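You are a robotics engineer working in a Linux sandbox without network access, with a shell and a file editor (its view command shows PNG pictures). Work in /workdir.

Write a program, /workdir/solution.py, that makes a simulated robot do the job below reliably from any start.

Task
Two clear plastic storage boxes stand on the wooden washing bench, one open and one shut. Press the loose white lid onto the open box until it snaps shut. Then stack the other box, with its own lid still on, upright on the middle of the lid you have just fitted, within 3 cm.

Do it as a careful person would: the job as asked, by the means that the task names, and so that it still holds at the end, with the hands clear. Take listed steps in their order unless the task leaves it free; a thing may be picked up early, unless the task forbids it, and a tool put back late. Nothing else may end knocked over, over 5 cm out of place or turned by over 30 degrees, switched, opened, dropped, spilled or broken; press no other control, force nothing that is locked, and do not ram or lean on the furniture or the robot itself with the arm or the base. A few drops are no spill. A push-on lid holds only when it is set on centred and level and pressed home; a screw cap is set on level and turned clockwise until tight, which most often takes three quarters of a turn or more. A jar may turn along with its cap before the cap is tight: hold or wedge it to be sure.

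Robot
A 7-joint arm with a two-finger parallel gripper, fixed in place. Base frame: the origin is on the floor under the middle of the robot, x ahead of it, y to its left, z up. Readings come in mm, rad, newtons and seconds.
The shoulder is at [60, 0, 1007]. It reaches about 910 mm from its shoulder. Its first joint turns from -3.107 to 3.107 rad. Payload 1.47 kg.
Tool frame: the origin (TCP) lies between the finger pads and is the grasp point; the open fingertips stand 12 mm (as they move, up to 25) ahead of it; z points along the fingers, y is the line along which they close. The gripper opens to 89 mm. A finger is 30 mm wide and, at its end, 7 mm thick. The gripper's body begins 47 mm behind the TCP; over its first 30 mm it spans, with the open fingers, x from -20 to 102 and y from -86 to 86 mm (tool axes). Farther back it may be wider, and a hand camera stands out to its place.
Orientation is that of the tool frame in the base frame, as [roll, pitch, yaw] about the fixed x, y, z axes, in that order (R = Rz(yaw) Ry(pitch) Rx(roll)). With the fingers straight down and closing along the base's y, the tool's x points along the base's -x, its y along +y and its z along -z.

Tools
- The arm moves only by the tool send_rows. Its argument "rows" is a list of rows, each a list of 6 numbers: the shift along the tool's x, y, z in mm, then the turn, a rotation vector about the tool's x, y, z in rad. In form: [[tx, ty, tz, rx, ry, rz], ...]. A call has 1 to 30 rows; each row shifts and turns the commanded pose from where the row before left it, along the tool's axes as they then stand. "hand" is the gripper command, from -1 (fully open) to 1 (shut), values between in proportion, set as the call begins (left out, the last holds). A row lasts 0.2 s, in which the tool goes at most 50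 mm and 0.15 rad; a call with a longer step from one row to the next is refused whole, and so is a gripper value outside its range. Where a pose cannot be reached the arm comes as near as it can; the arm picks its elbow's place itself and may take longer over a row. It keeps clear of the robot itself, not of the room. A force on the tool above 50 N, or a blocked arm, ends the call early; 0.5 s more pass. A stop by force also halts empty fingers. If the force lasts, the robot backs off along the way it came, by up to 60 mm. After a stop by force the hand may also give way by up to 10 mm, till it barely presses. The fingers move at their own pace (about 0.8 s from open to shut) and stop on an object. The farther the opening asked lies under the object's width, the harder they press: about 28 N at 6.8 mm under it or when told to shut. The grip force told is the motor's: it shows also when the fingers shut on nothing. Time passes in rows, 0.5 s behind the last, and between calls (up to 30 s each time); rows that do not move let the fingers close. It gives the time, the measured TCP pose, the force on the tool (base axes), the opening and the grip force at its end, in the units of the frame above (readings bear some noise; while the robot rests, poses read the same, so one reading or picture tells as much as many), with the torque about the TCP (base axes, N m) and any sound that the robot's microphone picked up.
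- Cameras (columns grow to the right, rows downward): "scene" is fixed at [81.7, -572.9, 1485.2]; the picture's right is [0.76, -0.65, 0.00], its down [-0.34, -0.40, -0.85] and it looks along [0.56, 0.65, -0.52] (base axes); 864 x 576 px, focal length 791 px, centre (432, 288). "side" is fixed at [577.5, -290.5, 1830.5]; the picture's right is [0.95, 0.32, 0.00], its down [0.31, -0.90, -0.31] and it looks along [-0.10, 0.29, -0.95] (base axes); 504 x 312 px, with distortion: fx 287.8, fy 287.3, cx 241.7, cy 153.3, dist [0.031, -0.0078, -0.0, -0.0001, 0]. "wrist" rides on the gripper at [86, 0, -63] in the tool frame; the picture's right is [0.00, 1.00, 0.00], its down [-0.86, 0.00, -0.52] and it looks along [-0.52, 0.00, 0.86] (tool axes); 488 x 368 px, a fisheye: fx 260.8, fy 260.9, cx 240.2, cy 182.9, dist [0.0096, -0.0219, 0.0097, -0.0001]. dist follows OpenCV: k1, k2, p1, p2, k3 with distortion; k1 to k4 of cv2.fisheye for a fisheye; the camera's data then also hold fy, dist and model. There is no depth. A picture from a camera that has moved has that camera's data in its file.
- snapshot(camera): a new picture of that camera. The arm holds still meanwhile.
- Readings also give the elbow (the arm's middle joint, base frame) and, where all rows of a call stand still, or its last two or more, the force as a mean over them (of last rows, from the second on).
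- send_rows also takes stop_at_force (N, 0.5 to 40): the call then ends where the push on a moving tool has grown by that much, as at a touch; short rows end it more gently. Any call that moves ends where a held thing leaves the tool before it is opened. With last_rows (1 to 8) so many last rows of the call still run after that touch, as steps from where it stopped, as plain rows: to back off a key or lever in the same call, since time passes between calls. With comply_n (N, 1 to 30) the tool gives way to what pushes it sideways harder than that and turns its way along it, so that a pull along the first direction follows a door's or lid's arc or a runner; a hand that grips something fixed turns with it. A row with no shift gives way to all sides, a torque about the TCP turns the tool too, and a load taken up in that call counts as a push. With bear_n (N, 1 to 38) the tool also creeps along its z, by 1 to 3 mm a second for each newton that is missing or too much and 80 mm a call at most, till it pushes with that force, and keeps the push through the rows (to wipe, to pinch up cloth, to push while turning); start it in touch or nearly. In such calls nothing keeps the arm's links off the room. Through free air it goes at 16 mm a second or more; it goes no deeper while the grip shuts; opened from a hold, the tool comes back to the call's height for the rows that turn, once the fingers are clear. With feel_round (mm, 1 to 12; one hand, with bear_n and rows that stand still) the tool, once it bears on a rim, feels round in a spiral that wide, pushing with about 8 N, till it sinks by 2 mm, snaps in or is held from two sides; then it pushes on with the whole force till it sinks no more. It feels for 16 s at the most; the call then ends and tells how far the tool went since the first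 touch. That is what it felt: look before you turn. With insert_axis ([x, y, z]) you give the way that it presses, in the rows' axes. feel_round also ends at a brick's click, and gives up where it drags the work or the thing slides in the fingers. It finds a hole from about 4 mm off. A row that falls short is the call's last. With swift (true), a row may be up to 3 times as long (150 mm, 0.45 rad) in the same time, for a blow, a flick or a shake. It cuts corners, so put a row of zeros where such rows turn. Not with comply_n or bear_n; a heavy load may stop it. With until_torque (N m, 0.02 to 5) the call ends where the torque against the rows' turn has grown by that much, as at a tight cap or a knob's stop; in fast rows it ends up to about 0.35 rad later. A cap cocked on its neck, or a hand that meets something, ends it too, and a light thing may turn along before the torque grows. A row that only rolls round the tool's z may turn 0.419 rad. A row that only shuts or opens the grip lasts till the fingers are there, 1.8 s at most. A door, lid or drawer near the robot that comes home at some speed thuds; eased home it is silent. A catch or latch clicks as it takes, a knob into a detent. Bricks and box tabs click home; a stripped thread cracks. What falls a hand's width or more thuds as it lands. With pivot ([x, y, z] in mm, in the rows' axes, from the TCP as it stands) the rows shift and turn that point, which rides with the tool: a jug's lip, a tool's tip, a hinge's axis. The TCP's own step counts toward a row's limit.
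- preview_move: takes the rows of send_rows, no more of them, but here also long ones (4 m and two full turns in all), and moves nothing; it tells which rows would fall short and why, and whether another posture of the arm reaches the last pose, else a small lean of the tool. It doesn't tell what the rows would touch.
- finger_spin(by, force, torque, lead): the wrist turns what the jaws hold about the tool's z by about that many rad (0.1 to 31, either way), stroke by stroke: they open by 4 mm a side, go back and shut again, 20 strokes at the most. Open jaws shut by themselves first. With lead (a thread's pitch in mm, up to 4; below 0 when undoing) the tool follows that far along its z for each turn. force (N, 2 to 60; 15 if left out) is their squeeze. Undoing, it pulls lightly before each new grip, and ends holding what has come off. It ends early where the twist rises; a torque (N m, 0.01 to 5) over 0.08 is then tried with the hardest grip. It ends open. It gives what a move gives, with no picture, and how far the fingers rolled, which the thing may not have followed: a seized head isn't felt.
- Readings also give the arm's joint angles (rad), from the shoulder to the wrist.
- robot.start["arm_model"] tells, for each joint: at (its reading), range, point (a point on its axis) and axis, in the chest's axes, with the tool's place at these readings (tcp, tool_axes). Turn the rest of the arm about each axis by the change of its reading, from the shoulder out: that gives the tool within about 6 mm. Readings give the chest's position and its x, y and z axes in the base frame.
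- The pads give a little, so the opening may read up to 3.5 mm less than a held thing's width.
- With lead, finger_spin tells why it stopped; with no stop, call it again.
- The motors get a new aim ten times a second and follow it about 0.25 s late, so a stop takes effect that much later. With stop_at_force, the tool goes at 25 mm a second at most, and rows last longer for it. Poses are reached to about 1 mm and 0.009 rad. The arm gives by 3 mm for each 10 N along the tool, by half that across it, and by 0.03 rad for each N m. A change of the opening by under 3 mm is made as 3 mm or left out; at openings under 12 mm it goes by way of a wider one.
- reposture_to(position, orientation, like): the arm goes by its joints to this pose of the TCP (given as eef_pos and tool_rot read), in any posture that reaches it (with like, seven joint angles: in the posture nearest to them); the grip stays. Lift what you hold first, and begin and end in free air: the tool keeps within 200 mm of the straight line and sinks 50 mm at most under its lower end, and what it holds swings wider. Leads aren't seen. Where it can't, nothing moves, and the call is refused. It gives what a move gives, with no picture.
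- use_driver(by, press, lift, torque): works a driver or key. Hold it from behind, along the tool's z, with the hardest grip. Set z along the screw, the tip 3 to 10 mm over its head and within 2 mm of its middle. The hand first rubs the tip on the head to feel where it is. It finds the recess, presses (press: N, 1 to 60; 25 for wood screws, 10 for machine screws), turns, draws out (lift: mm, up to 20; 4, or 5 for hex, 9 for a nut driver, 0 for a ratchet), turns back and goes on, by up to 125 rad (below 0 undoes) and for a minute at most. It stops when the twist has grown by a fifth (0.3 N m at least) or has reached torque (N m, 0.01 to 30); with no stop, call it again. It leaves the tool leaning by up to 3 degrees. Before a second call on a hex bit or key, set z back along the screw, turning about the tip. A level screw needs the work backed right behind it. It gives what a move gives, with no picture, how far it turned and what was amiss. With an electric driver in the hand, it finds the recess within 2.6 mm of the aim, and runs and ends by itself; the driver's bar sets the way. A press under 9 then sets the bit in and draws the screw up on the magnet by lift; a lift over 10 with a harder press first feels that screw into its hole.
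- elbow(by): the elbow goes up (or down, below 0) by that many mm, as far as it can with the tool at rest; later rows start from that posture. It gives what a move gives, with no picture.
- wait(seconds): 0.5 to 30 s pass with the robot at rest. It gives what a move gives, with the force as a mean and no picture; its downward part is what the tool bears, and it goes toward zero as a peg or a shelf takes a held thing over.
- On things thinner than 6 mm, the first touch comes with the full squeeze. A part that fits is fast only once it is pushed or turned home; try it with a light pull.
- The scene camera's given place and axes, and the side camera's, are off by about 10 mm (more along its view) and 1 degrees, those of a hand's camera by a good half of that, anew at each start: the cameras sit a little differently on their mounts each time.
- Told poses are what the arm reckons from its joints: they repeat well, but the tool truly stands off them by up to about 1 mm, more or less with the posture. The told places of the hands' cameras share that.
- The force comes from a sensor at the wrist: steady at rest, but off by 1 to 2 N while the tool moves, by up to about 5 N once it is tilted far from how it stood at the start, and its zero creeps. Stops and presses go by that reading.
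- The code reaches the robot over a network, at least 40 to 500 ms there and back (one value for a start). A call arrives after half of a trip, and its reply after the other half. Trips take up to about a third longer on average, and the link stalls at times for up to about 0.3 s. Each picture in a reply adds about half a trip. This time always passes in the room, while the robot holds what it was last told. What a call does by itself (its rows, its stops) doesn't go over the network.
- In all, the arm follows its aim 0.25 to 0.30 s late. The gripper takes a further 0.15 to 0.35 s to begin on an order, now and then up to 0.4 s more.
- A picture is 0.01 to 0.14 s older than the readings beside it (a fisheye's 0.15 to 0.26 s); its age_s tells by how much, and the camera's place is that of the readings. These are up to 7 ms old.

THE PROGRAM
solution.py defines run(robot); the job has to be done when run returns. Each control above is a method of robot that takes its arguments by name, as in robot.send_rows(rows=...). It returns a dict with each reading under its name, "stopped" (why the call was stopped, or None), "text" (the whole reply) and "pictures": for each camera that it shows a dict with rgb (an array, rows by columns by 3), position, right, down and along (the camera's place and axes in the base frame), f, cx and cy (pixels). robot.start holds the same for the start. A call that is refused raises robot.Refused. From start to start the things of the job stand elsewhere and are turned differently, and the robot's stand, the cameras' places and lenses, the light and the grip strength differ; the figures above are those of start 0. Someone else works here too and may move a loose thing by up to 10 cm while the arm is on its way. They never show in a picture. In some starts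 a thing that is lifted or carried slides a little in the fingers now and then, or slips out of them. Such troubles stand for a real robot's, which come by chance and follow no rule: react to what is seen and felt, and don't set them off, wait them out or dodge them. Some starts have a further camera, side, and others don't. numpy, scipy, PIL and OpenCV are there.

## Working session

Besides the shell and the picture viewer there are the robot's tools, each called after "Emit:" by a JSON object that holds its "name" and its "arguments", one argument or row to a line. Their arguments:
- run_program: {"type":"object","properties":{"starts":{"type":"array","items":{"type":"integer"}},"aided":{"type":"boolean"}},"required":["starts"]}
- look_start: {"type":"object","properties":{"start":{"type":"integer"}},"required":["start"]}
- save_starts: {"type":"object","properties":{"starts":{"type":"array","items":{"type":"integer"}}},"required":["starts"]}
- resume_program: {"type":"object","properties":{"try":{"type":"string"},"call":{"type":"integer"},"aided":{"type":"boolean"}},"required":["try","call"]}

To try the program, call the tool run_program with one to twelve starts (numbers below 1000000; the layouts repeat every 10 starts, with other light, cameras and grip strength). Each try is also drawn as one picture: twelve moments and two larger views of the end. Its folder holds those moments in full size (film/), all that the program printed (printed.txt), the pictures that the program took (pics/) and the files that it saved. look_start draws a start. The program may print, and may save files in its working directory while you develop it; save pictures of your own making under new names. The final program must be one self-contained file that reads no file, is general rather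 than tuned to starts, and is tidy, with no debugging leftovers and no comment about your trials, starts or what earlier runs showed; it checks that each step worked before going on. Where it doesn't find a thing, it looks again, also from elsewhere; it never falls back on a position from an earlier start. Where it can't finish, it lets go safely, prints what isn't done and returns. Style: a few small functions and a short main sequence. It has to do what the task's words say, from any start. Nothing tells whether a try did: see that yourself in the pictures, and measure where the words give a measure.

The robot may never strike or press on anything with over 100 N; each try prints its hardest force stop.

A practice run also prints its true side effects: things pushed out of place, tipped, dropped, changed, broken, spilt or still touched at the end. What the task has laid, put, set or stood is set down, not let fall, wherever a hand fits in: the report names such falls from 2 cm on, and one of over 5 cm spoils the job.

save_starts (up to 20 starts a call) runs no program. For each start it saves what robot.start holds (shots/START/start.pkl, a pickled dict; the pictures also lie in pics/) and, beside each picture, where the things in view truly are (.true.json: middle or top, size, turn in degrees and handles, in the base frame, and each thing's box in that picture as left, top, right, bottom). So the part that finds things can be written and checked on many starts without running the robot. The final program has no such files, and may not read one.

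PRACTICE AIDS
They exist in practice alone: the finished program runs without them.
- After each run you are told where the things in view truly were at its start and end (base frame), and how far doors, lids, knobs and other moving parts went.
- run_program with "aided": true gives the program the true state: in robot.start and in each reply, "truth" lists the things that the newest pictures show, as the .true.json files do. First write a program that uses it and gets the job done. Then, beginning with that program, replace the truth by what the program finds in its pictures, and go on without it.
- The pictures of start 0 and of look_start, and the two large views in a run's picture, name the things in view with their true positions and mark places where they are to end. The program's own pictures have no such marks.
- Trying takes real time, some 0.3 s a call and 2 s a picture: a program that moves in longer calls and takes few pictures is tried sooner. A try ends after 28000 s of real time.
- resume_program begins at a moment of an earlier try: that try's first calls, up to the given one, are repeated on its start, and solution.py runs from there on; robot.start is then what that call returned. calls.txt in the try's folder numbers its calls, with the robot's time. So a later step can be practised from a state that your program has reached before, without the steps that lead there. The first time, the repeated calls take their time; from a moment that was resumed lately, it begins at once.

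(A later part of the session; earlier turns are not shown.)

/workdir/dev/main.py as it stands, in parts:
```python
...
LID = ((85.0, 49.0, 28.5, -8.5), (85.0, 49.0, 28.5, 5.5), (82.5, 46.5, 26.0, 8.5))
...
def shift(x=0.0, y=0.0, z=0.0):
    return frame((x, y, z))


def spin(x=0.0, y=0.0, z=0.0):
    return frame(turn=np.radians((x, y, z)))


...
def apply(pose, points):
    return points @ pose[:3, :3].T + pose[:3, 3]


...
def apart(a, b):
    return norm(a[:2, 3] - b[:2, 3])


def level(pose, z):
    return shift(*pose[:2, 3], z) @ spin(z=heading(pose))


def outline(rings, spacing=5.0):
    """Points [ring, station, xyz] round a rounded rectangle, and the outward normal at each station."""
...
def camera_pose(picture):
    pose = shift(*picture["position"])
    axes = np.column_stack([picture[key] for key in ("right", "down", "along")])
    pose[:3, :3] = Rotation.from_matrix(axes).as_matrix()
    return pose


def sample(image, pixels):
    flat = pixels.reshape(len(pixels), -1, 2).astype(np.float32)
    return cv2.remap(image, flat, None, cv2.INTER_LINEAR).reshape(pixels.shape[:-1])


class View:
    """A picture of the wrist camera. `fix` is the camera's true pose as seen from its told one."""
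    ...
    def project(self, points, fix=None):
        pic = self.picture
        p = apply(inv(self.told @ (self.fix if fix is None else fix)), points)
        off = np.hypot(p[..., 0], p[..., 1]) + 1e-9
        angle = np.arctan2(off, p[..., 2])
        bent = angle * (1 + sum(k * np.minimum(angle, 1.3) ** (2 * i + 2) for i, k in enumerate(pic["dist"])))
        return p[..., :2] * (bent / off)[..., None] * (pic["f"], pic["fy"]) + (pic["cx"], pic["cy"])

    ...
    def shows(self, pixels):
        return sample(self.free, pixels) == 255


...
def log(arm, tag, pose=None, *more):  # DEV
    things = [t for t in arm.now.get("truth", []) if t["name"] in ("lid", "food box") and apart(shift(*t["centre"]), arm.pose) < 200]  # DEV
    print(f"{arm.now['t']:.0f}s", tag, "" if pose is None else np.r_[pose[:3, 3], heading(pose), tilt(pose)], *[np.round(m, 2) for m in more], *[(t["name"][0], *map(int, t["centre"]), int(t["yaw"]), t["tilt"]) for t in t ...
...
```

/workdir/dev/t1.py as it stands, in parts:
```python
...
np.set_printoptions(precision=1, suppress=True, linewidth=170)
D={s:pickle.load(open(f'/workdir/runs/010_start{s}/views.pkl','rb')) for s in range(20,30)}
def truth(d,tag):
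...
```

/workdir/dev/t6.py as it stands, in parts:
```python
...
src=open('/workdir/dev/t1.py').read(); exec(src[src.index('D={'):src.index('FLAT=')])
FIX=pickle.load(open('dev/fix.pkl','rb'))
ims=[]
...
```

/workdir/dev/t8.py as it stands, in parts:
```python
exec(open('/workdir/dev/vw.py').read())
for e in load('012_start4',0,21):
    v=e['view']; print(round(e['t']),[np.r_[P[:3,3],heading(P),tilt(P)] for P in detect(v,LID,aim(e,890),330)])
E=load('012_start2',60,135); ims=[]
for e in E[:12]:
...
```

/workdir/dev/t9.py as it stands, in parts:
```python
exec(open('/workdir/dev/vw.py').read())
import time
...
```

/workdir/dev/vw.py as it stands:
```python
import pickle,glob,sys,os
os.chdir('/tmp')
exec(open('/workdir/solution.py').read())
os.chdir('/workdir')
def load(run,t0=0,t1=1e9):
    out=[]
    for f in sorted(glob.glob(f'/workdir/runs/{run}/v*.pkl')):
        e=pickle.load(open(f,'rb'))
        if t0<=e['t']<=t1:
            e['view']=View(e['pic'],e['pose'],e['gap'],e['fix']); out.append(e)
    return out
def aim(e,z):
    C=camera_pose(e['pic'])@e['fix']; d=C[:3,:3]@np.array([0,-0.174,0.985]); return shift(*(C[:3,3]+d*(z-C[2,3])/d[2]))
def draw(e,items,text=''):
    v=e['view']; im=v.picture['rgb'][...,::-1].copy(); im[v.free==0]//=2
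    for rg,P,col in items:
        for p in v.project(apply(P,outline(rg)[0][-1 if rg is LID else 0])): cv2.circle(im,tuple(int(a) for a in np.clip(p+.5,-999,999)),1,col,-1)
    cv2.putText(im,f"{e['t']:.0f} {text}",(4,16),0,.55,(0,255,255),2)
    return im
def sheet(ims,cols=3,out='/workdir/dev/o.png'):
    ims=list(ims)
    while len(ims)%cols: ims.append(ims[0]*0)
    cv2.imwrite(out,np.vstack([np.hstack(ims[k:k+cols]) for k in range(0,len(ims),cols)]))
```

```bash
cd /workdir && cat > dev/t10.py <<'EOF'
exec(open('/workdir/dev/vw.py').read())
FIX=pickle.load(open('dev/fix.pkl','rb'))
E=[]
for r in ['012_start1','012_start2','012_start4','012_start5']+sys.argv[1:]: E+=[dict(e,run=r) for e in load(r,0,260)]
for s in range(20,30):
    for e in pickle.load(open(f'/workdir/runs/010_start{s}/views.pkl','rb')):
        E.append(dict(e,view=View(e['pic'],e['pose'],e['gap'],FIX[s]),grip=None,run=str(s),t=0))
R={'lid':[],'box':[]}
for e in E:
    if e['grip'] is not None or not e['truth']: continue
    v=e['view']; red=np.float32(e['pic']['rgb'][...,0])+12
    lids=[shift(*t['centre']) for t in e['truth'] if t['name']=='lid']
    for t in e['truth']:
        c=shift(*t['centre'])@spin(z=t['yaw']) if 'yaw' in t else None
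        if t['name']=='lid' and t['tilt']<20: k='lid'
        elif t['name']=='food box' and t['centre'][1]>50 and all(apart(c,l)>120 for l in lids): k='box'; c=level(c,911)
        else: continue
        if v.shows(v.project(apply(c,outline(LID)[0][0]))).mean()<.75 or norm(camera_pose(e['pic'])[:3,3]-c[:3,3])>480: continue
        if k=='lid' and any(l[2,3]>c[2,3]+30 and apart(l,c)<100 for l in lids): continue
        def tones(w):
            p=v.project(apply(c,outline(w)[0].reshape(-1,3))); m=v.shows(p)
            return np.log(sample(v.blue,p)[m]),np.log(sample(red,p)[m])
        (ib,ir),(ob,orr)=tones(((66,30,15,0),(55,18,10,0),(42,6,5,0))),tones(((105,69,45,0),))
        oh=ob-orr; w=oh<=np.median(oh)
        R[k].append((np.median(ib)-np.percentile(ob,35),np.median(ib)-np.median(ob[w]),np.median(ib-ir)-np.percentile(oh,25),np.median(ib)-np.percentile(ob,60),np.median(ib-ir),np.median(ib-.7*ir)-np.percentile(ob-.7*orr,25),np.subtract(*np.percentile(ib,(85,15)))))
np.set_printoptions(precision=2)
for k in R: print(k,len(R[k])); print(np.percentile(R[k],[0,2,50,98,100],axis=0))
EOF
python3 dev/t10.py
```

```text
lid 221
[[ 0.69  0.73  0.41  0.48 -0.25  0.51  0.01]
 [ 0.8   0.81  0.45  0.6  -0.23  0.58  0.04]
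 [ 0.93  0.95  0.51  0.81 -0.05  0.65  0.08]
 [ 1.1   1.25  0.61  0.97  0.11  0.79  0.15]
 [ 1.21  1.67  0.63  1.05  0.13  0.93  0.21]]
box 62
[[ 0.12  0.15  0.2  -0.04 -0.41  0.22  0.07]
 [ 0.14  0.16  0.25 -0.03 -0.4   0.23  0.11]
 [ 0.26  0.26  0.31  0.17 -0.23  0.31  0.21]
 [ 0.46  0.46  0.39  0.29 -0.05  0.41  0.33]
 [ 0.64  0.48  0.39  0.36 -0.04  0.42  0.42]]
```

```bash
cd /workdir && cat -n solution.py
```

```text
     1	"""Snaps the loose lid onto the open box, then stacks the shut box on it.
     2	
     3	Lid and box are wider than the jaws, so both are held by a pinch on the lid's raised rim. The lid is hooked over one
     4	long edge of the box, swung down and pressed home. Things are found by fitting their outlines to wrist pictures.
     5	Lengths are in mm, angles in degrees, poses are 4 x 4 matrices; a thing's x runs along it and its z points up.
     6	"""
     7	import cv2
     8	import numpy as np
     9	from numpy.linalg import inv, norm
    10	from scipy.optimize import least_squares
    11	from scipy.spatial.transform import Rotation
    12	
    13	BENCH = 850.0                  # height of the bench top
    14	BOX_TOP = BENCH + 61.0         # rim of a box on the bench
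    15	SHUT = BENCH + 59.4            # middle of a lid that is snapped onto such a box
    16	SEATED = SHUT + 1.3            # middle of a lid that sits on the box but is not yet pressed home
    17	LOOSE = BENCH + 13.0           # middle of a lid on the bench
    18	STOREY = 66.0                  # from one lid to the next in the stack
    19	RECESS = 4.5                   # floor of a lid's recess, over the lid's middle
    20	TIP = 25.0                     # fingertips ahead of the TCP when the jaws are nearly shut
    21	AJAR = 32.0                    # opening of the jaws round a rim
    22	CELL = 3.0                     # grid on which pictures are searched
    23	SHOULDER = np.array([60.0, 0.0, 1007.0])
    24	WRIST = np.array([0.0, 0.0, -277.0])       # in the tool's frame
    25	REACH = 722.0                  # from the shoulder to the wrist, at the most
    26	TRIES = 25
    27	
    28	# Outlines: rings of (half length, half width, corner radius, height). A box's frame lies in the plane of its rim.
    29	LID = ((85.0, 49.0, 28.5, -8.5), (85.0, 49.0, 28.5, 5.5), (82.5, 46.5, 26.0, 8.5))
    30	RIM = ((81.0, 45.0, 26.0, -2.7), (81.0, 45.0, 26.0, -4.7))
    31	
    32	# How far a fit may stray from its first guess: three shifts, three turns.
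    33	FREE = (30, 30, 30, 15, 15, 15)
    34	UPRIGHT = (30, 30, 1, 0.01, 0.01, 15)
    35	FLAT = (30, 30, 0.01, 0.01, 0.01, 15)
    36	MOUNT = (7, 7, 12, 0.8, 0.8, 0.8)
    37	
    38	# Places on the bench at which the camera looks when it searches, row by row.
    39	LOOKOUTS = (((560, -280), (560, 0), (560, 280)), ((740, -280), (740, 0), (740, 280)),
    40	            ((520, -140), (520, 140), (580, 450), (580, -450)))
    41	
    42	
    43	class Setback(Exception):
    44	    """A step did not work; the scene has to be looked at anew."""
    45	
    46	
    47	# ------------------------------------------------------------------ poses
    48	
    49	def frame(place=(0, 0, 0), turn=(0, 0, 0)):
    50	    pose = np.eye(4)
    51	    pose[:3, :3], pose[:3, 3] = Rotation.from_rotvec(turn).as_matrix(), place
    52	    return pose
    53	
    54	
    55	def shift(x=0.0, y=0.0, z=0.0):
    56	    return frame((x, y, z))
    57	
    58	
    59	def spin(x=0.0, y=0.0, z=0.0):
    60	    return frame(turn=np.radians((x, y, z)))
    61	
    62	
    63	DOWN = spin(x=180)
    64	
    65	
    66	def rotvec(pose):
    67	    return Rotation.from_matrix(pose[:3, :3]).as_rotvec()
    68	
    69	
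    70	def apply(pose, points):
    71	    return points @ pose[:3, :3].T + pose[:3, 3]
    72	
    73	
    74	def direction(vector):
    75	    return np.degrees(np.arctan2(vector[1], vector[0]))
    76	
    77	
    78	def heading(pose):
    79	    return direction(pose[:3, 0])
    80	
    81	
    82	def bearing(pose):
    83	    return direction(pose[:3, 3] - SHOULDER)
    84	
    85	
    86	def roll(tool):
    87	    """The tool's heading against the arm's; the wrist's stop lies near 180."""
    88	    return (heading(tool) - bearing(tool) + 180) % 360 - 180
    89	
    90	
    91	def stretch(tool):
    92	    return norm(apply(tool, WRIST) - SHOULDER)
    93	
    94	
    95	def tilt(pose):
    96	    return np.degrees(np.arccos(min(1.0, pose[2, 2])))
    97	
    98	
    99	def apart(a, b):
   100	    return norm(a[:2, 3] - b[:2, 3])
   101	
   102	
   103	def level(pose, z):
   104	    return shift(*pose[:2, 3], z) @ spin(z=heading(pose))
   105	
   106	
   107	def outline(rings, spacing=5.0):
   108	    """Points [ring, station, xyz] round a rounded rectangle, and the outward normal at each station."""
   109	    a, b, r, _ = rings[0]
   110	    along = np.linspace(-1, 1, int(2 * (a - r) / spacing) + 2)[1:-1]
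   111	    across = np.linspace(-1, 1, int(2 * (b - r) / spacing) + 2)[1:-1]
   112	    arc = np.linspace(0, np.pi / 2, int(1.57 * r / spacing) + 2)
   113	    half = ([(1, v, 0) for v in across] + [(1, 1, t) for t in arc]
   114	            + [(-u, 1, np.pi / 2) for u in along] + [(-1, 1, np.pi / 2 + t) for t in arc])
   115	    u, v, t = np.array(half + [(-u, -v, t + np.pi) for u, v, t in half]).T
   116	    points = [np.column_stack([u * (a - r) + r * np.cos(t), v * (b - r) + r * np.sin(t), 0 * t + z])
   117	              for a, b, r, z in rings]
   118	    return np.array(points), np.column_stack([np.cos(t), np.sin(t), 0 * t])
   119	
   120	
   121	def beyond(rings, x, y):
   122	    """How far points, given in a thing's frame, lie outside its outline."""
   123	    a, b, r, _ = rings[0]
   124	    return np.hypot(np.maximum(abs(x) - a + r, 0), np.maximum(abs(y) - b + r, 0)) - r
   125	
   126	
   127	def room(thing, others):
   128	    """The least gap, seen from above, between a lid or box and any of the others."""
   129	    points = apply(thing, outline(LID)[0][0])
   130	    return min((beyond(LID, *apply(inv(level(other, 0)), points).T[:2]).min() for other in others), default=np.inf)
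   131	
   132	
   133	def way_is_clear(start, end, others, margin):
   134	    """Whether a thing can go straight from one pose to another, keeping its first heading."""
   135	    margin = min(margin, room(start, others) - 1)
   136	    return all(room(shift(*u * (end - start)[:3, 3]) @ start, others) > margin for u in np.linspace(0, 1, 12))
   137	
   138	
   139	# ------------------------------------------------------------------ seeing
   140	
   141	def camera_pose(picture):
   142	    pose = shift(*picture["position"])
   143	    axes = np.column_stack([picture[key] for key in ("right", "down", "along")])
   144	    pose[:3, :3] = Rotation.from_matrix(axes).as_matrix()
   145	    return pose
   146	
   147	
   148	def sample(image, pixels):
   149	    flat = pixels.reshape(len(pixels), -1, 2).astype(np.float32)
   150	    return cv2.remap(image, flat, None, cv2.INTER_LINEAR).reshape(pixels.shape[:-1])
   151	
   152	
   153	class View:
   154	    """A picture of the wrist camera. `fix` is the camera's true pose as seen from its told one."""
   155	
   156	    def __init__(self, picture, tool, gap, fix):
   157	        self.picture, self.told, self.fix = picture, camera_pose(picture), fix
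   158	        red, _, self.blue = np.float32(picture["rgb"]).transpose(2, 0, 1) + 12
   159	        self.greyness = np.log(self.blue) - 0.7 * np.log(red)
   160	        rows, cols = np.indices(red.shape)
   161	        self.free = np.uint8(255 * (np.hypot(cols - picture["cx"], rows - picture["cy"]) < 1.02 * picture["f"]))
   162	        fingers = [(TIP, gap / 2 + 7), (-22, gap / 2 + 20), (-47, 75)]
   163	        for part in (fingers[:2], fingers[1:]):
   164	            corners = np.array([(x, side * y, z) for z, y in part for x in (-16, 16) for side in (-1, 1)])
   165	            self.hide(apply(tool, corners), 20 if np.allclose(fix, np.eye(4)) else 5)
   166	
   167	    def project(self, points, fix=None):
   168	        pic = self.picture
   169	        p = apply(inv(self.told @ (self.fix if fix is None else fix)), points)
   170	        off = np.hypot(p[..., 0], p[..., 1]) + 1e-9
   171	        angle = np.arctan2(off, p[..., 2])
   172	        bent = angle * (1 + sum(k * np.minimum(angle, 1.3) ** (2 * i + 2) for i, k in enumerate(pic["dist"])))
   173	        return p[..., :2] * (bent / off)[..., None] * (pic["f"], pic["fy"]) + (pic["cx"], pic["cy"])
   174	
   175	    def hide(self, points, margin):
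   176	        hull = cv2.convexHull(np.int32(self.project(points).reshape(-1, 2)))
   177	        cv2.fillConvexPoly(self.free, hull, 0)
   178	        cv2.polylines(self.free, [hull], True, 0, 2 * margin)
   179	
   180	    def shows(self, pixels):
   181	        return sample(self.free, pixels) == 255
   182	
   183	    def grid(self, around, reach):
   184	        """The points of a level grid round a place, and their pixels."""
   185	        x, y = np.meshgrid(*[np.arange(-reach - 100, reach + 100, CELL)] * 2)
   186	        points = around[:3, 3] + np.dstack([x, y, 0 * x])
   187	        return points, self.project(points)
   188	
   189	
   190	def edges(view, rings, pose, span):
   191	    """Looks for the step from a thing to the bench within `span` pixels of its expected contour.
   192	
   193	    Gives the contour's points (thing's frame), the pixels found, their normals, and how many were in view."""
   194	    points, normals = outline(rings)
   195	    pixels = view.project(apply(pose, points))
   196	    tangent = view.project(apply(pose, points[0] + np.cross((0, 0, 1), normals))) - pixels[0]
   197	    tangent /= norm(tangent, axis=1, keepdims=True)
   198	    out = np.column_stack([-tangent[:, 1], tangent[:, 0]])
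   199	    stations = np.arange(len(out))
   200	    outermost = (pixels * out).sum(2).argmax(0), stations
   201	    points, pixels = points[outermost], pixels[outermost]
   202	    steps = np.arange(-span - 1.5, span + 2, 0.5)
   203	    grid = (pixels[:, None, None] + steps[:, None, None] * out[:, None, None]
   204	            + np.arange(-2, 3)[:, None] * tangent[:, None, None])
   205	    profile = sample(np.sqrt(view.blue) / 10 if rings is LID else view.greyness, grid).mean(2)
   206	    drop, steps = profile[:, :-4] - profile[:, 4:], steps[2:-2]
   207	    best = (drop * (1 - 0.3 * (steps / span) ** 2))[:, 1:-1].argmax(1) + 1
   208	    before, peak, after = (drop[stations, best + k] for k in (-1, 0, 1))
   209	    found = steps[best] + np.clip(0.25 * (after - before) / np.maximum(2 * peak - before - after, 1e-6), -0.5, 0.5)
   210	    seen = view.shows(grid).all((1, 2))
   211	    good = seen & (peak > 0.04)
   212	    return points[good], (pixels + found[:, None] * out)[good], out[good], seen.sum()
   213	
   214	
   215	def solve(views, found, pose, stray, blur):
   216	    """The pose that best explains the edges found; six more entries in `stray` free the camera's fix too.
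   217	
   218	    Gives the pose, the fix and the share of the visible contour that lies on an edge."""
   219	    scale = np.array(stray) * np.resize([1, 1, 1] + [np.pi / 180] * 3, len(stray))
   220	
   221	    def unpack(x):
   222	        d = x * scale
   223	        return pose @ frame(d[:3], d[3:6]), frame(d[6:9], d[9:]) if len(d) > 6 else None
   224	
   225	    def misses(x):
   226	        moved, fix = unpack(x)
   227	        return np.concatenate([((view.project(apply(moved, points), fix) - pixels) * out).sum(1)
   228	                               for view, (points, pixels, out, _) in zip(views, found)])
   229	
   230	    def cost(x):
   231	        miss = misses(x) / blur
   232	        return np.r_[blur * np.sign(miss) * np.sqrt(np.log1p(miss * miss)), x]
   233	
   234	    x = least_squares(cost, np.zeros(len(scale)), x_scale="jac", max_nfev=15).x
   235	    return (*unpack(x), (abs(misses(x)) < 1).sum() / max(sum(f[3] for f in found), 25 * len(views)))
   236	
   237	
   238	def fit(views, rings, pose, stray, spans=(9, 5, 3, 2)):
   239	    """Draws a thing's outline onto the edges in the views; gives its pose and the share of the contour that fits."""
   240	    for span in spans:
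   241	        pose, _, share = solve(views, [edges(view, rings, pose, span) for view in views], pose, stray, span / 5)
   242	    return pose, share
   243	
   244	
   245	def outline_guesses(view, rings, around, reach):
   246	    """Yields level poses, at the height of `around`, in which the outline meets many edges."""
   247	    points, pixels = view.grid(around, reach)
   248	    free = cv2.erode(np.float32(view.shows(pixels)), np.ones((3, 3)))
   249	    slope = np.gradient(cv2.GaussianBlur(sample(view.greyness, pixels), (0, 0), 1.2))
   250	    slope = slope * free / np.maximum(np.hypot(*slope), 0.04)
   251	    u, v = np.meshgrid(*[np.arange(-32, 33) * CELL] * 2)
   252	    yaws, scores = np.arange(0, 180, 5), []
   253	    for c, s in zip(np.cos(np.radians(yaws)), np.sin(np.radians(yaws))):
   254	        inside = np.gradient(np.float32(1 / (1 + np.exp(beyond(rings, c * u + s * v, c * v - s * u) / 1.5))))
   255	        weight = np.hypot(*inside)
   256	        match = sum(cv2.filter2D(image, -1, kernel) for image, kernel in zip(slope, inside))
   257	        scores.append(match / np.maximum(cv2.filter2D(free, -1, weight), 0.75 * weight.sum()))
   258	    score, best = np.max(scores, 0), np.argmax(scores, 0)
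   259	    score[norm(points - around[:3, 3], axis=2) > reach] = 0
   260	    for _ in range(8):
   261	        at = np.unravel_index(score.argmax(), score.shape)
   262	        if score[at] > 0.3:
   263	            yield shift(*points[at]) @ spin(z=yaws[best[at]])
   264	        score[norm(points - points[at], axis=2) < 40] = 0
   265	
   266	
   267	def patch_guesses(view, around, reach):
   268	    """Yields poses in which a lid, level or leaning, would have the size and shape of a bright patch."""
   269	    points, pixels = view.grid(around, reach)
   270	    tone, eye = sample(view.blue, pixels), (view.told @ view.fix)[:3, 3]
   271	    for threshold in np.geomspace(230, 60, 10):
   272	        mask = cv2.morphologyEx(np.uint8(tone > threshold), cv2.MORPH_OPEN, np.ones((5, 5), np.uint8))
   273	        for contour in cv2.findContours(mask, cv2.RETR_EXTERNAL, cv2.CHAIN_APPROX_SIMPLE)[0]:
   274	            (col, row), sides, angle = cv2.minAreaRect(contour)
   275	            length, width = CELL * max(sides) / (2 * LID[0][0]), CELL * min(sides) / (2 * LID[0][1])
   276	            if min(length, width) < 0.4 or cv2.contourArea(contour) < 0.7 * np.prod(sides):
   277	                continue
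   278	            middle = eye + (points[int(row), int(col)] - eye) / max(length, width)
   279	            lean = np.degrees(np.arccos(min(length / width, width / length)))
   280	            if -30 < middle[2] - BENCH < 190 and apart(shift(*middle), around) < reach:
   281	                for sign in (1, -1):
   282	                    yield (shift(*middle) @ spin(z=angle + 90 * (sides[0] < sides[1]))
   283	                           @ (spin(x=sign * lean) if width < length else spin(y=sign * lean)))
   284	
   285	
   286	def looks_like(view, rings, pose):
   287	    """Whether the inside of the outline is evenly white (a lid) or evenly and faintly tinted (a clear box)."""
   288	    def tones(where):
< truncated lines 290-504 >
...    lid, goal, side = choice
   504	        take, put = lid @ rim_grip(side), goal @ rim_grip(side)
   505	        cramped = take[2, 3] < BOX_TOP + TIP and room(lid @ shift(y=25 * side), others) < min(5, room(lid, others))
   506	        return (strain(take @ shift(z=-45)) + strain(put) + 0.5 * stretch(put) - 4 * take[2, 3] + 300 * cramped
   507	                + 0.6 * abs(roll(put) - roll(take)))
   508	
   509	    return min(((lid @ spin(z=a), goal @ spin(z=b), side) for a in (0, 180) for b in (0, 180) for side in (-1, 1)),
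   510	               key=cost)
   511	
   512	
   513	def draw_near(arm, thing, rings, others):
   514	    """Slides a thing that stands too far off into reach, by a leaning pinch on the rim that points at the robot.
   515	
   516	    Gives the thing's new pose."""
   517	    moves = [spin(z=angle) @ shift(-way) @ spin(z=-angle) for way in range(20, 320, 10) for angle in range(-50, 60, 10)]
   518	    moves = [move for move in moves if can_stack_on(move @ thing, 20) and (move @ thing)[0, 3] > 540]
   519	    move = next((move for margin in (50, 25, 0) for move in moves
   520	                 if way_is_clear(thing, move @ thing, others, margin)), None)
   521	    if move is None:
   522	        raise Setback("there is no free place within reach")
   523	    length, width = np.subtract(rings[0][:2], 6.5 if rings is LID else 4)
   524	    walls = [thing @ spin(z=turn) @ shift(y=side * (length if turn % 180 else width))
   525	             for turn in (0, 90, 180, 270) for side in (-1, 1)]
   526	    wall = min((wall for wall in walls if abs(roll(wall)) < 55), key=stretch)
   527	    tool = wall @ shift(z=RECESS + 4 if rings is LID else -12) @ DOWN @ spin(y=25) @ shift(z=-TIP)
   528	    arm.travel(shift(z=50) @ tool, hand=1 - AJAR / 44.4)
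   529	    seen, share = fit([arm.look()], rings, thing, FREE if rings is LID else UPRIGHT)
   530	    log(arm, "draw", seen, share, move[:2, 3])  # DEV
   531	    if share < 0.6 or apart(seen, thing) > 6:
   532	        raise Setback("it is no longer where it was")
   533	    if arm.touch(shift(z=-3) @ tool) != (rings is LID):
   534	        raise Setback("the rim was not where it was seen")
   535	    arm.jaws(0)
   536	    note("DRAW", arm.now["finger_gap"], (arm.pose - tool)[:3, 3])  # DEV
   537	    if arm.now["finger_gap"] > 3:
   538	        arm.move(move @ shift(z=1) @ arm.pose, step=12)
   539	        thing = move @ thing
   540	    let_go(arm)
   541	    return thing
   542	
   543	
   544	def pick(arm, lid, side, view):
   545	    """Pinches a lid's rim after a last look from right above it."""
   546	    arm.travel(lid @ shift(z=45) @ rim_grip(side), hand=1 - AJAR / 44.4)
   547	    close = arm.look()
   548	    seen, share = fit([close], LID, lid, FREE)
   549	    if share < 0.65 or apart(seen, lid) > 8:
   550	        raise Setback("the lid is no longer where it was")
   551	    lid, _ = fit([view, close], LID, seen, FREE, (3, 2))
   552	    log(arm, "pick", lid, share)  # DEV
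   553	    grip = lid @ rim_grip(side)
   554	    arm.move(grip @ shift(z=-10), step=5, stop_at_force=6)
   555	    arm.touch(grip @ shift(z=4))
   556	    depth = (inv(grip) @ arm.pose)[2, 3]
   557	    arm.jaws(0)
   558	    note("GRIP", round(depth, 1), arm.now["finger_gap"], arm.now["grip_force"])  # DEV
   559	    if not 9 < arm.now["finger_gap"] < 15 or depth < -3:
   560	        raise Setback("the fingers missed the rim")
   561	    arm.grip = shift(x=(inv(lid) @ arm.pose)[0, 3]) @ rim_grip(side)
   562	
   563	
   564	def carry(arm, goal, others):
   565	    """Takes the load to a pose: low while the way is free, then up, end first across, and only then round."""
   566	    start = shift(z=15) @ arm.held
   567	    distance, height = apart(start, goal), max(goal[2, 3], start[2, 3] - 5)
   568	    way = [start, level(start, height)]
   569	    if distance > 100:
   570	        ahead = (goal - start)[:2, 3] / distance
   571	        stage = min((shift(*goal[:2, 3] - min(205, distance) * ahead) @ spin(z=direction(ahead) + turn)
   572	                     for turn in (0, 180)), key=lambda pose: abs(roll(pose @ arm.grip) - roll(arm.pose)))
   573	        if distance > 230 and way_is_clear(start, stage, others, 40):
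   574	            way[1:] = [level(stage, start[2, 3])]
   575	        way += [level(stage, height)] * 2 + [shift(*goal[:2, 3], height) @ spin(z=heading(stage))]
   576	    arm.move(*[pose @ arm.grip for pose in way + [goal]], step=25)
   577	
   578	
   579	def peek(arm, rings, target):
   580	    """With the load held a little aside over the target: finds where the target is now."""
   581	    view = arm.look()
   582	    view.hide(apply(arm.held, outline(LID)[0]), 4)
   583	    for spans in ((7, 5, 3, 2), (20, 14, 9, 5, 3, 2)):
   584	        seen, share = fit([view], rings, target, (6, 6, 0.5, 0.01, 0.01, 2), spans)
   585	        log(arm, "peek", seen, share, (inv(target) @ seen)[:2, 3], heading(inv(target) @ seen))  # DEV
   586	        if share > 0.75 and apart(seen, target) < 20:
   587	            return level(seen, target[2, 3])
   588	    raise Setback("the box is no longer where it was")
   589	
   590	
   591	def let_go(arm):
   592	    arm.jaws(AJAR - 6)
   593	    arm.move(arm.pose @ shift(z=-35), step=15, slack=np.inf)
   594	
   595	
   596	def set_down(arm, place):
   597	    """Lowers the held thing until it is borne, and lets go."""
   598	    arm.move(shift(z=10) @ place @ arm.grip, step=15)
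   599	    if not arm.touch(shift(z=-8) @ place @ arm.grip, 1.5):
   600	        raise Setback("there is nothing under the load")
   601	    note("SET", round(arm.held[2, 3] - place[2, 3], 1))  # DEV
   602	    let_go(arm)
   603	
   604	
   605	def hook_on(arm, box, side):
   606	    """Lowers the lid's gripped edge outside the rim, pushes it home against the box and swings the lid level."""
   607	    def hinged(angle, push, lift):
   608	        edge = box @ shift(0, side * (45 - push), lift)
   609	        return edge @ spin(x=-side * angle) @ shift(0, -side * 45.5, -0.3) @ arm.grip
   610	
   611	    arm.move(hinged(14, -15, 22), step=20)
   612	    lower = [hinged(14, -15, lift) for lift in (16, 10, 6, 3, 3)]
   613	    slide = [hinged(14, push, 3) for push in np.linspace(-13, 3, 9)]
   614	    swing = [hinged(14 * (1 - u), 3 + 2.5 * u, 3 - 1.5 * u) for u in np.linspace(0.1, 1, 10)]
   615	    arm.follow(lower + slide + swing)
   616	    log(arm, "hooked")  # DEV
   617	    let_go(arm)
   618	
   619	
   620	def press_home(arm, lid):
   621	    """Presses on the lid with shut fingers, harder and harder, until it snaps; gives True if it did."""
   622	    arm.sounds = ""
   623	    for along in (0, 45, -45):
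   624	        tool = level(lid, SEATED + RECESS + TIP) @ shift(along) @ spin(z=bearing(lid) - heading(lid)) @ DOWN
   625	        arm.travel(shift(z=22) @ tool, hand=1)
   626	        if not arm.touch(shift(z=-5) @ tool, 1.5):
   627	            raise Setback("the lid is no longer where it was")
   628	        note("PRESS", round(arm.pose[2, 3] - tool[2, 3], 1), end=" ")  # DEV
   629	        seated = arm.pose[2, 3] < tool[2, 3] + 2
   630	        for force in (15, 24, 31, 38, 38):
   631	            if seated and "snap" not in arm.sounds:
   632	                arm.send([[0] * 6] * 8, bear_n=force)
   633	                note(force, end=" ")  # DEV
   634	        note(arm.sounds)  # DEV
   635	        arm.move(shift(z=35) @ arm.pose, step=10)
   636	        if "snap" in arm.sounds or not seated:
   637	            break
   638	    return "snap" in arm.sounds
   639	
   640	
   641	# ------------------------------------------------------------------ the job
   642	
   643	class Job:
   644	    """The steps of the job, and where each thing was last known to be."""
   645	
   646	    def __init__(self, arm):
   647	        self.arm = arm
   648	        self.at = {"lid": None, "shut": None, "box": None}     # the loose lid, the shut box's lid, the open box's rim
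   649	        self.load = None                                       # name of what the hand took last
   650	        self.free_place = {}                                   # where each load last stood clear of the rest
   651	
   652	    def find(self, name, *beside):
   653	        """Looks for the named thing anew, not mistaking the things named `beside` for it; gives the last view."""
   654	        wanted = other_than(*[self.at[other] for other in beside])
   655	        self.at[name], view = locate(self.arm, RIM if name == "box" else LID, self.at[name], wanted)
   656	        log(self.arm, "found " + name, self.at[name])  # DEV
   657	        return view
   658	
   659	    def bring_near(self, name, others):
   660	        self.at[name] = draw_near(self.arm, self.at[name], RIM if name == "box" else LID, others)
   661	        raise Setback("something stood out of reach and was drawn nearer")
   662	
   663	    def fetch(self, name, view, goal, others):
   664	        """Takes the named thing; gives the goal, turned to suit the grip, and the side that is gripped."""
   665	        if not can_take(self.at[name]):
   666	            self.bring_near(name, others)
   667	        lid, goal, side = choose_grip(self.at[name], goal, others)
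   668	        if room(lid, others) > 30 or name not in self.free_place:
   669	            self.free_place[name] = lid
   670	        pick(self.arm, lid, side, view)
   671	        self.load = name
   672	        return goal, side
   673	
   674	    def survey(self):
   675	        self.at["shut"] = calibrate(self.arm)
   676	
   677	    def lid_is_seated(self):
   678	        return tilt(self.at["lid"]) < 5 and abs(self.at["lid"][2, 3] - SEATED) < 3.5
   679	
   680	    def place_lid(self, view):
   681	        arm, at = self.arm, self.at
   682	        if at["lid"][2, 3] < LOOSE + 12 or at["box"] is None:
   683	            self.find("box", "lid", "shut")
   684	            if not can_stack_on(at["box"], 5):
   685	                self.bring_near("box", [at["lid"], at["shut"]])
   686	        box, side = self.fetch("lid", view, level(at["box"], BOX_TOP), [at["box"], at["shut"]])
   687	        carry(arm, box @ shift(0, -22 * side, 30), [at["shut"]])
   688	        at["box"] = peek(arm, RIM, box)
   689	        hook_on(arm, at["box"], side)
   690	        at["lid"] = level(at["box"], SEATED)
   691	
   692	    def close_box(self):
   693	        view = self.find("lid", "shut")
   694	        if not self.lid_is_seated():
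   695	            self.place_lid(view)
   696	            view = self.find("lid", "shut")
   697	            if not self.lid_is_seated():
   698	                raise Setback("the lid is not seated")
   699	        if not press_home(self.arm, self.at["lid"]):
   700	            self.place_lid(view)
   701	            raise Setback("the lid did not snap and was set on anew")
   702	
   703	    def is_stacked(self):
   704	        top, lower = self.at["shut"], self.at["lid"]
   705	        return apart(top, lower) < 12 and tilt(top) < 7 and abs(top[2, 3] - SHUT - STOREY) < 8
   706	
   707	    def stack(self):
   708	        arm, at = self.arm, self.at
   709	        if room(at["shut"], [at["lid"]]) > 15:
   710	            self.find("lid", "shut")
   711	            if not can_stack_on(at["lid"], -10):
   712	                self.bring_near("lid", [at["shut"]])
   713	        view = self.find("shut", "lid")
   714	        if self.is_stacked():
   715	            return
   716	        lower, side = self.fetch("shut", view, level(at["lid"], SHUT), [at["lid"]])
   717	        carry(arm, lower @ shift(0, -26 * side, STOREY + 12), [])
   718	        at["lid"] = peek(arm, LID, lower)
   719	        set_down(arm, shift(z=STOREY) @ at["lid"] @ spin(z=10))
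   720	        at["shut"] = shift(z=STOREY) @ at["lid"]
   721	        self.find("shut", "lid")
   722	        if not self.is_stacked():
   723	            raise Setback("the box does not stand on the middle of the lid")
   724	
   725	    def recover(self):
   726	        """Sets down what is still held, notes where the load went, and lifts the hand clear."""
   727	        arm = self.arm
   728	        try:
   729	            if arm.grip is not None and arm.now["finger_gap"] >= 6:
   730	                place = min((self.free_place[self.load] @ spin(z=turn) for turn in (0, 180)),
   731	                            key=lambda pose: abs(roll(pose @ arm.grip) - roll(arm.pose)))
   732	                carry(arm, level(place, max(arm.held[2, 3], place[2, 3] + 20)), [])
   733	                set_down(arm, place)
   734	                self.at[self.load] = place
   735	        except Setback as setback:
   736	            print("While setting down:", setback)
   737	        if arm.grip is not None:
   738	            self.at[self.load] = shift(z=-20) @ arm.held
   739	        arm.jaws(AJAR)
   740	        arm.follow(route(arm.pose, [shift(z=40) @ arm.pose], 20))
   741	
   742	    def achieve(self, step):
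   743	        for _ in range(TRIES):
   744	            try:
   745	                step()
   746	                return True
   747	            except (Setback, self.arm.robot.Refused) as setback:
   748	                print(f"{step.__name__}: {setback}")
   749	                log(self.arm, f"*** {step.__name__}: {setback}")  # DEV
   750	                self.recover()
   751	        return False
   752	
   753	
   754	def run(robot):
   755	    arm = Arm(robot)
   756	    job = Job(arm)
   757	    arm.unfold()
   758	    if not (job.achieve(job.survey) and job.achieve(job.close_box)):
   759	        print("Not done: the lid is not snapped on, and the boxes are not stacked.")
   760	    elif not job.achieve(job.stack):
   761	        print("Not done: the lid is on, but the boxes are not stacked.")
   762	    else:
   763	        print("Done: the lid has snapped shut and the other box stands on its middle.")
   764	    arm.follow(route(arm.pose, [arm.vantage(shift(560, arm.pose[1, 3], BENCH), 420)], 35))
   765	np.set_printoptions(precision=1, suppress=True, linewidth=200)  # DEV
   766	def dump(arm, picture):  # DEV
   767	    import pickle  # DEV
   768	    pickle.dump(dict(pic=picture, pose=arm.pose, gap=arm.now["finger_gap"], fix=arm.fix, grip=arm.grip, truth=arm.now.get("truth"), t=arm.now["t"]), open(f"v{arm.now['t']:06.1f}.pkl", "wb"))  # DEV
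   769	def log(arm, tag, pose=None, *more):  # DEV
   770	    things = [t for t in arm.now.get("truth", []) if t["name"] in ("lid", "food box") and apart(shift(*t["centre"]), arm.pose) < 220]  # DEV
   771	    print(f"{arm.now['t']:.0f}s", tag, "" if pose is None else np.r_[pose[:3, 3], heading(pose), tilt(pose)], *[np.round(m, 2) for m in more], *[f"{t['name'][0]}({t['centre'][0]:.0f},{t['centre'][1]:.0f},{t['centre'][2]:.0f} y{t['yaw']:.0f} t{t['tilt']})" for t in things], file=LOG, flush=True)  # DEV
   772	LOG = open("log.txt", "w")  # DEV
   773	def note(*a, **k): print(*a, **k, file=LOG, flush=True)  # DEV
```

```bash
cd /workdir && ls . dev runs && cat dev/t9.py dev/t10.py dev/vw.py; nproc
```

```text
.:
dev
pics
runs
shots
solution.py
start0

dev:
c0.png
e1.py
e2.py
expA.py
expB.py
fix.pkl
geo.py
ik.py
lib.py
lib2.py
m_scene.png
m_side.png
m_wrist.png
main.py
mont.py
o.png
t.png
t1.py
t10.py
t2.py
t3.py
t4.py
t5.py
t6.py
t7.py
t8.py
t9.py
tile.py
v.py
vis.py
vw.py

runs:
002_start0
003_start0
004_start0
005_start0
006_start0
007_start0
008_start0
009_start0
010_start20
010_start21
010_start22
010_start23
010_start24
010_start25
010_start26
010_start27
010_start28
010_start29
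011_start0
011_start1
012_start1
012_start2
012_start4
012_start5
013_start0
013_start2
013_start6
013_start8
013_start9
014_start0
014_start2
exec(open('/workdir/dev/vw.py').read())
import time
from multiprocessing import Pool
cv2.setNumThreads(1)
def job(a):
    run,k=a; e=E[run][k]; v=e['view']; out=[]
    if e['grip'] is not None or e['gap']>10 or not e['truth']: return ''
    A=aim(e,890); d=norm(camera_pose(e['pic'])[:3,3]-A[:3,3]); reach=330 if d>330 else .65*d
    t0=time.time()
    L=detect(v,LID,A,reach)
    T=[t for t in e['truth'] if t['name']=='lid']
    for t in T:
        c=shift(*t['centre'])
        if apart(c,A)<reach-20 and not any(norm((P-c)[:3,3])<(25 if d>260 or np.allclose(e['fix'],np.eye(4)) else 6) for P in L): out.append(f"miss{t['centre']}t{t['tilt']}")
    for P in L:
        if apart(P,A)<reach-20 and not any(apart(P,shift(*t['centre']))<30 for t in T): out.append(f"extra{P[:3,3]}t{tilt(P):.0f}")
    return f"{run} {e['t']:.0f} d{d:.0f} {time.time()-t0:.1f}s {' '.join(out)}" if out else 'ok'
E={r:load(r,0,float(sys.argv[1])) for r in sys.argv[2:]}
with Pool(os.cpu_count()) as p: R=p.map(job,[(r,k) for r in E for k in range(len(E[r]))])
print(*[r for r in R if r not in('','ok')],sep='\n'); print(R.count('ok'),'ok')
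exec(open('/workdir/dev/vw.py').read())
FIX=pickle.load(open('dev/fix.pkl','rb'))
E=[]
for r in ['012_start1','012_start2','012_start4','012_start5']+sys.argv[1:]: E+=[dict(e,run=r) for e in load(r,0,260)]
for s in range(20,30):
    for e in pickle.load(open(f'/workdir/runs/010_start{s}/views.pkl','rb')):
        E.append(dict(e,view=View(e['pic'],e['pose'],e['gap'],FIX[s]),grip=None,run=str(s),t=0))
R={'lid':[],'box':[]}
for e in E:
    if e['grip'] is not None or not e['truth']: continue
    v=e['view']; red=np.float32(e['pic']['rgb'][...,0])+12
    lids=[shift(*t['centre']) for t in e['truth'] if t['name']=='lid']
    for t in e['truth']:
        c=shift(*t['centre'])@spin(z=t['yaw']) if 'yaw' in t else None
        if t['name']=='lid' and t['tilt']<20: k='lid'
        elif t['name']=='food box' and t['centre'][1]>50 and all(apart(c,l)>120 for l in lids): k='box'; c=level(c,911)
        else: continue
        if v.shows(v.project(apply(c,outline(LID)[0][0]))).mean()<.75 or norm(camera_pose(e['pic'])[:3,3]-c[:3,3])>480: continue
        if k=='lid' and any(l[2,3]>c[2,3]+30 and apart(l,c)<100 for l in lids): continue
        def tones(w):
            p=v.project(apply(c,outline(w)[0].reshape(-1,3))); m=v.shows(p)
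            return np.log(sample(v.blue,p)[m]),np.log(sample(red,p)[m])
        (ib,ir),(ob,orr)=tones(((66,30,15,0),(55,18,10,0),(42,6,5,0))),tones(((105,69,45,0),))
        oh=ob-orr; w=oh<=np.median(oh)
        R[k].append((np.median(ib)-np.percentile(ob,35),np.median(ib)-np.median(ob[w]),np.median(ib-ir)-np.percentile(oh,25),np.median(ib)-np.percentile(ob,60),np.median(ib-ir),np.median(ib-.7*ir)-np.percentile(ob-.7*orr,25),np.subtract(*np.percentile(ib,(85,15)))))
np.set_printoptions(precision=2)
for k in R: print(k,len(R[k])); print(np.percentile(R[k],[0,2,50,98,100],axis=0))
import pickle,glob,sys,os
os.chdir('/tmp')
exec(open('/workdir/solution.py').read())
os.chdir('/workdir')
def load(run,t0=0,t1=1e9):
    out=[]
    for f in sorted(glob.glob(f'/workdir/runs/{run}/v*.pkl')):
        e=pickle.load(open(f,'rb'))
        if t0<=e['t']<=t1:
            e['view']=View(e['pic'],e['pose'],e['gap'],e['fix']); out.append(e)
    return out
def aim(e,z):
    C=camera_pose(e['pic'])@e['fix']; d=C[:3,:3]@np.array([0,-0.174,0.985]); return shift(*(C[:3,3]+d*(z-C[2,3])/d[2]))
def draw(e,items,text=''):
    v=e['view']; im=v.picture['rgb'][...,::-1].copy(); im[v.free==0]//=2
    for rg,P,col in items:
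        for p in v.project(apply(P,outline(rg)[0][-1 if rg is LID else 0])): cv2.circle(im,tuple(int(a) for a in np.clip(p+.5,-999,999)),1,col,-1)
    cv2.putText(im,f"{e['t']:.0f} {text}",(4,16),0,.55,(0,255,255),2)
    return im
def sheet(ims,cols=3,out='/workdir/dev/o.png'):
    ims=list(ims)
    while len(ims)%cols: ims.append(ims[0]*0)
    cv2.imwrite(out,np.vstack([np.hstack(ims[k:k+cols]) for k in range(0,len(ims),cols)]))
2
```

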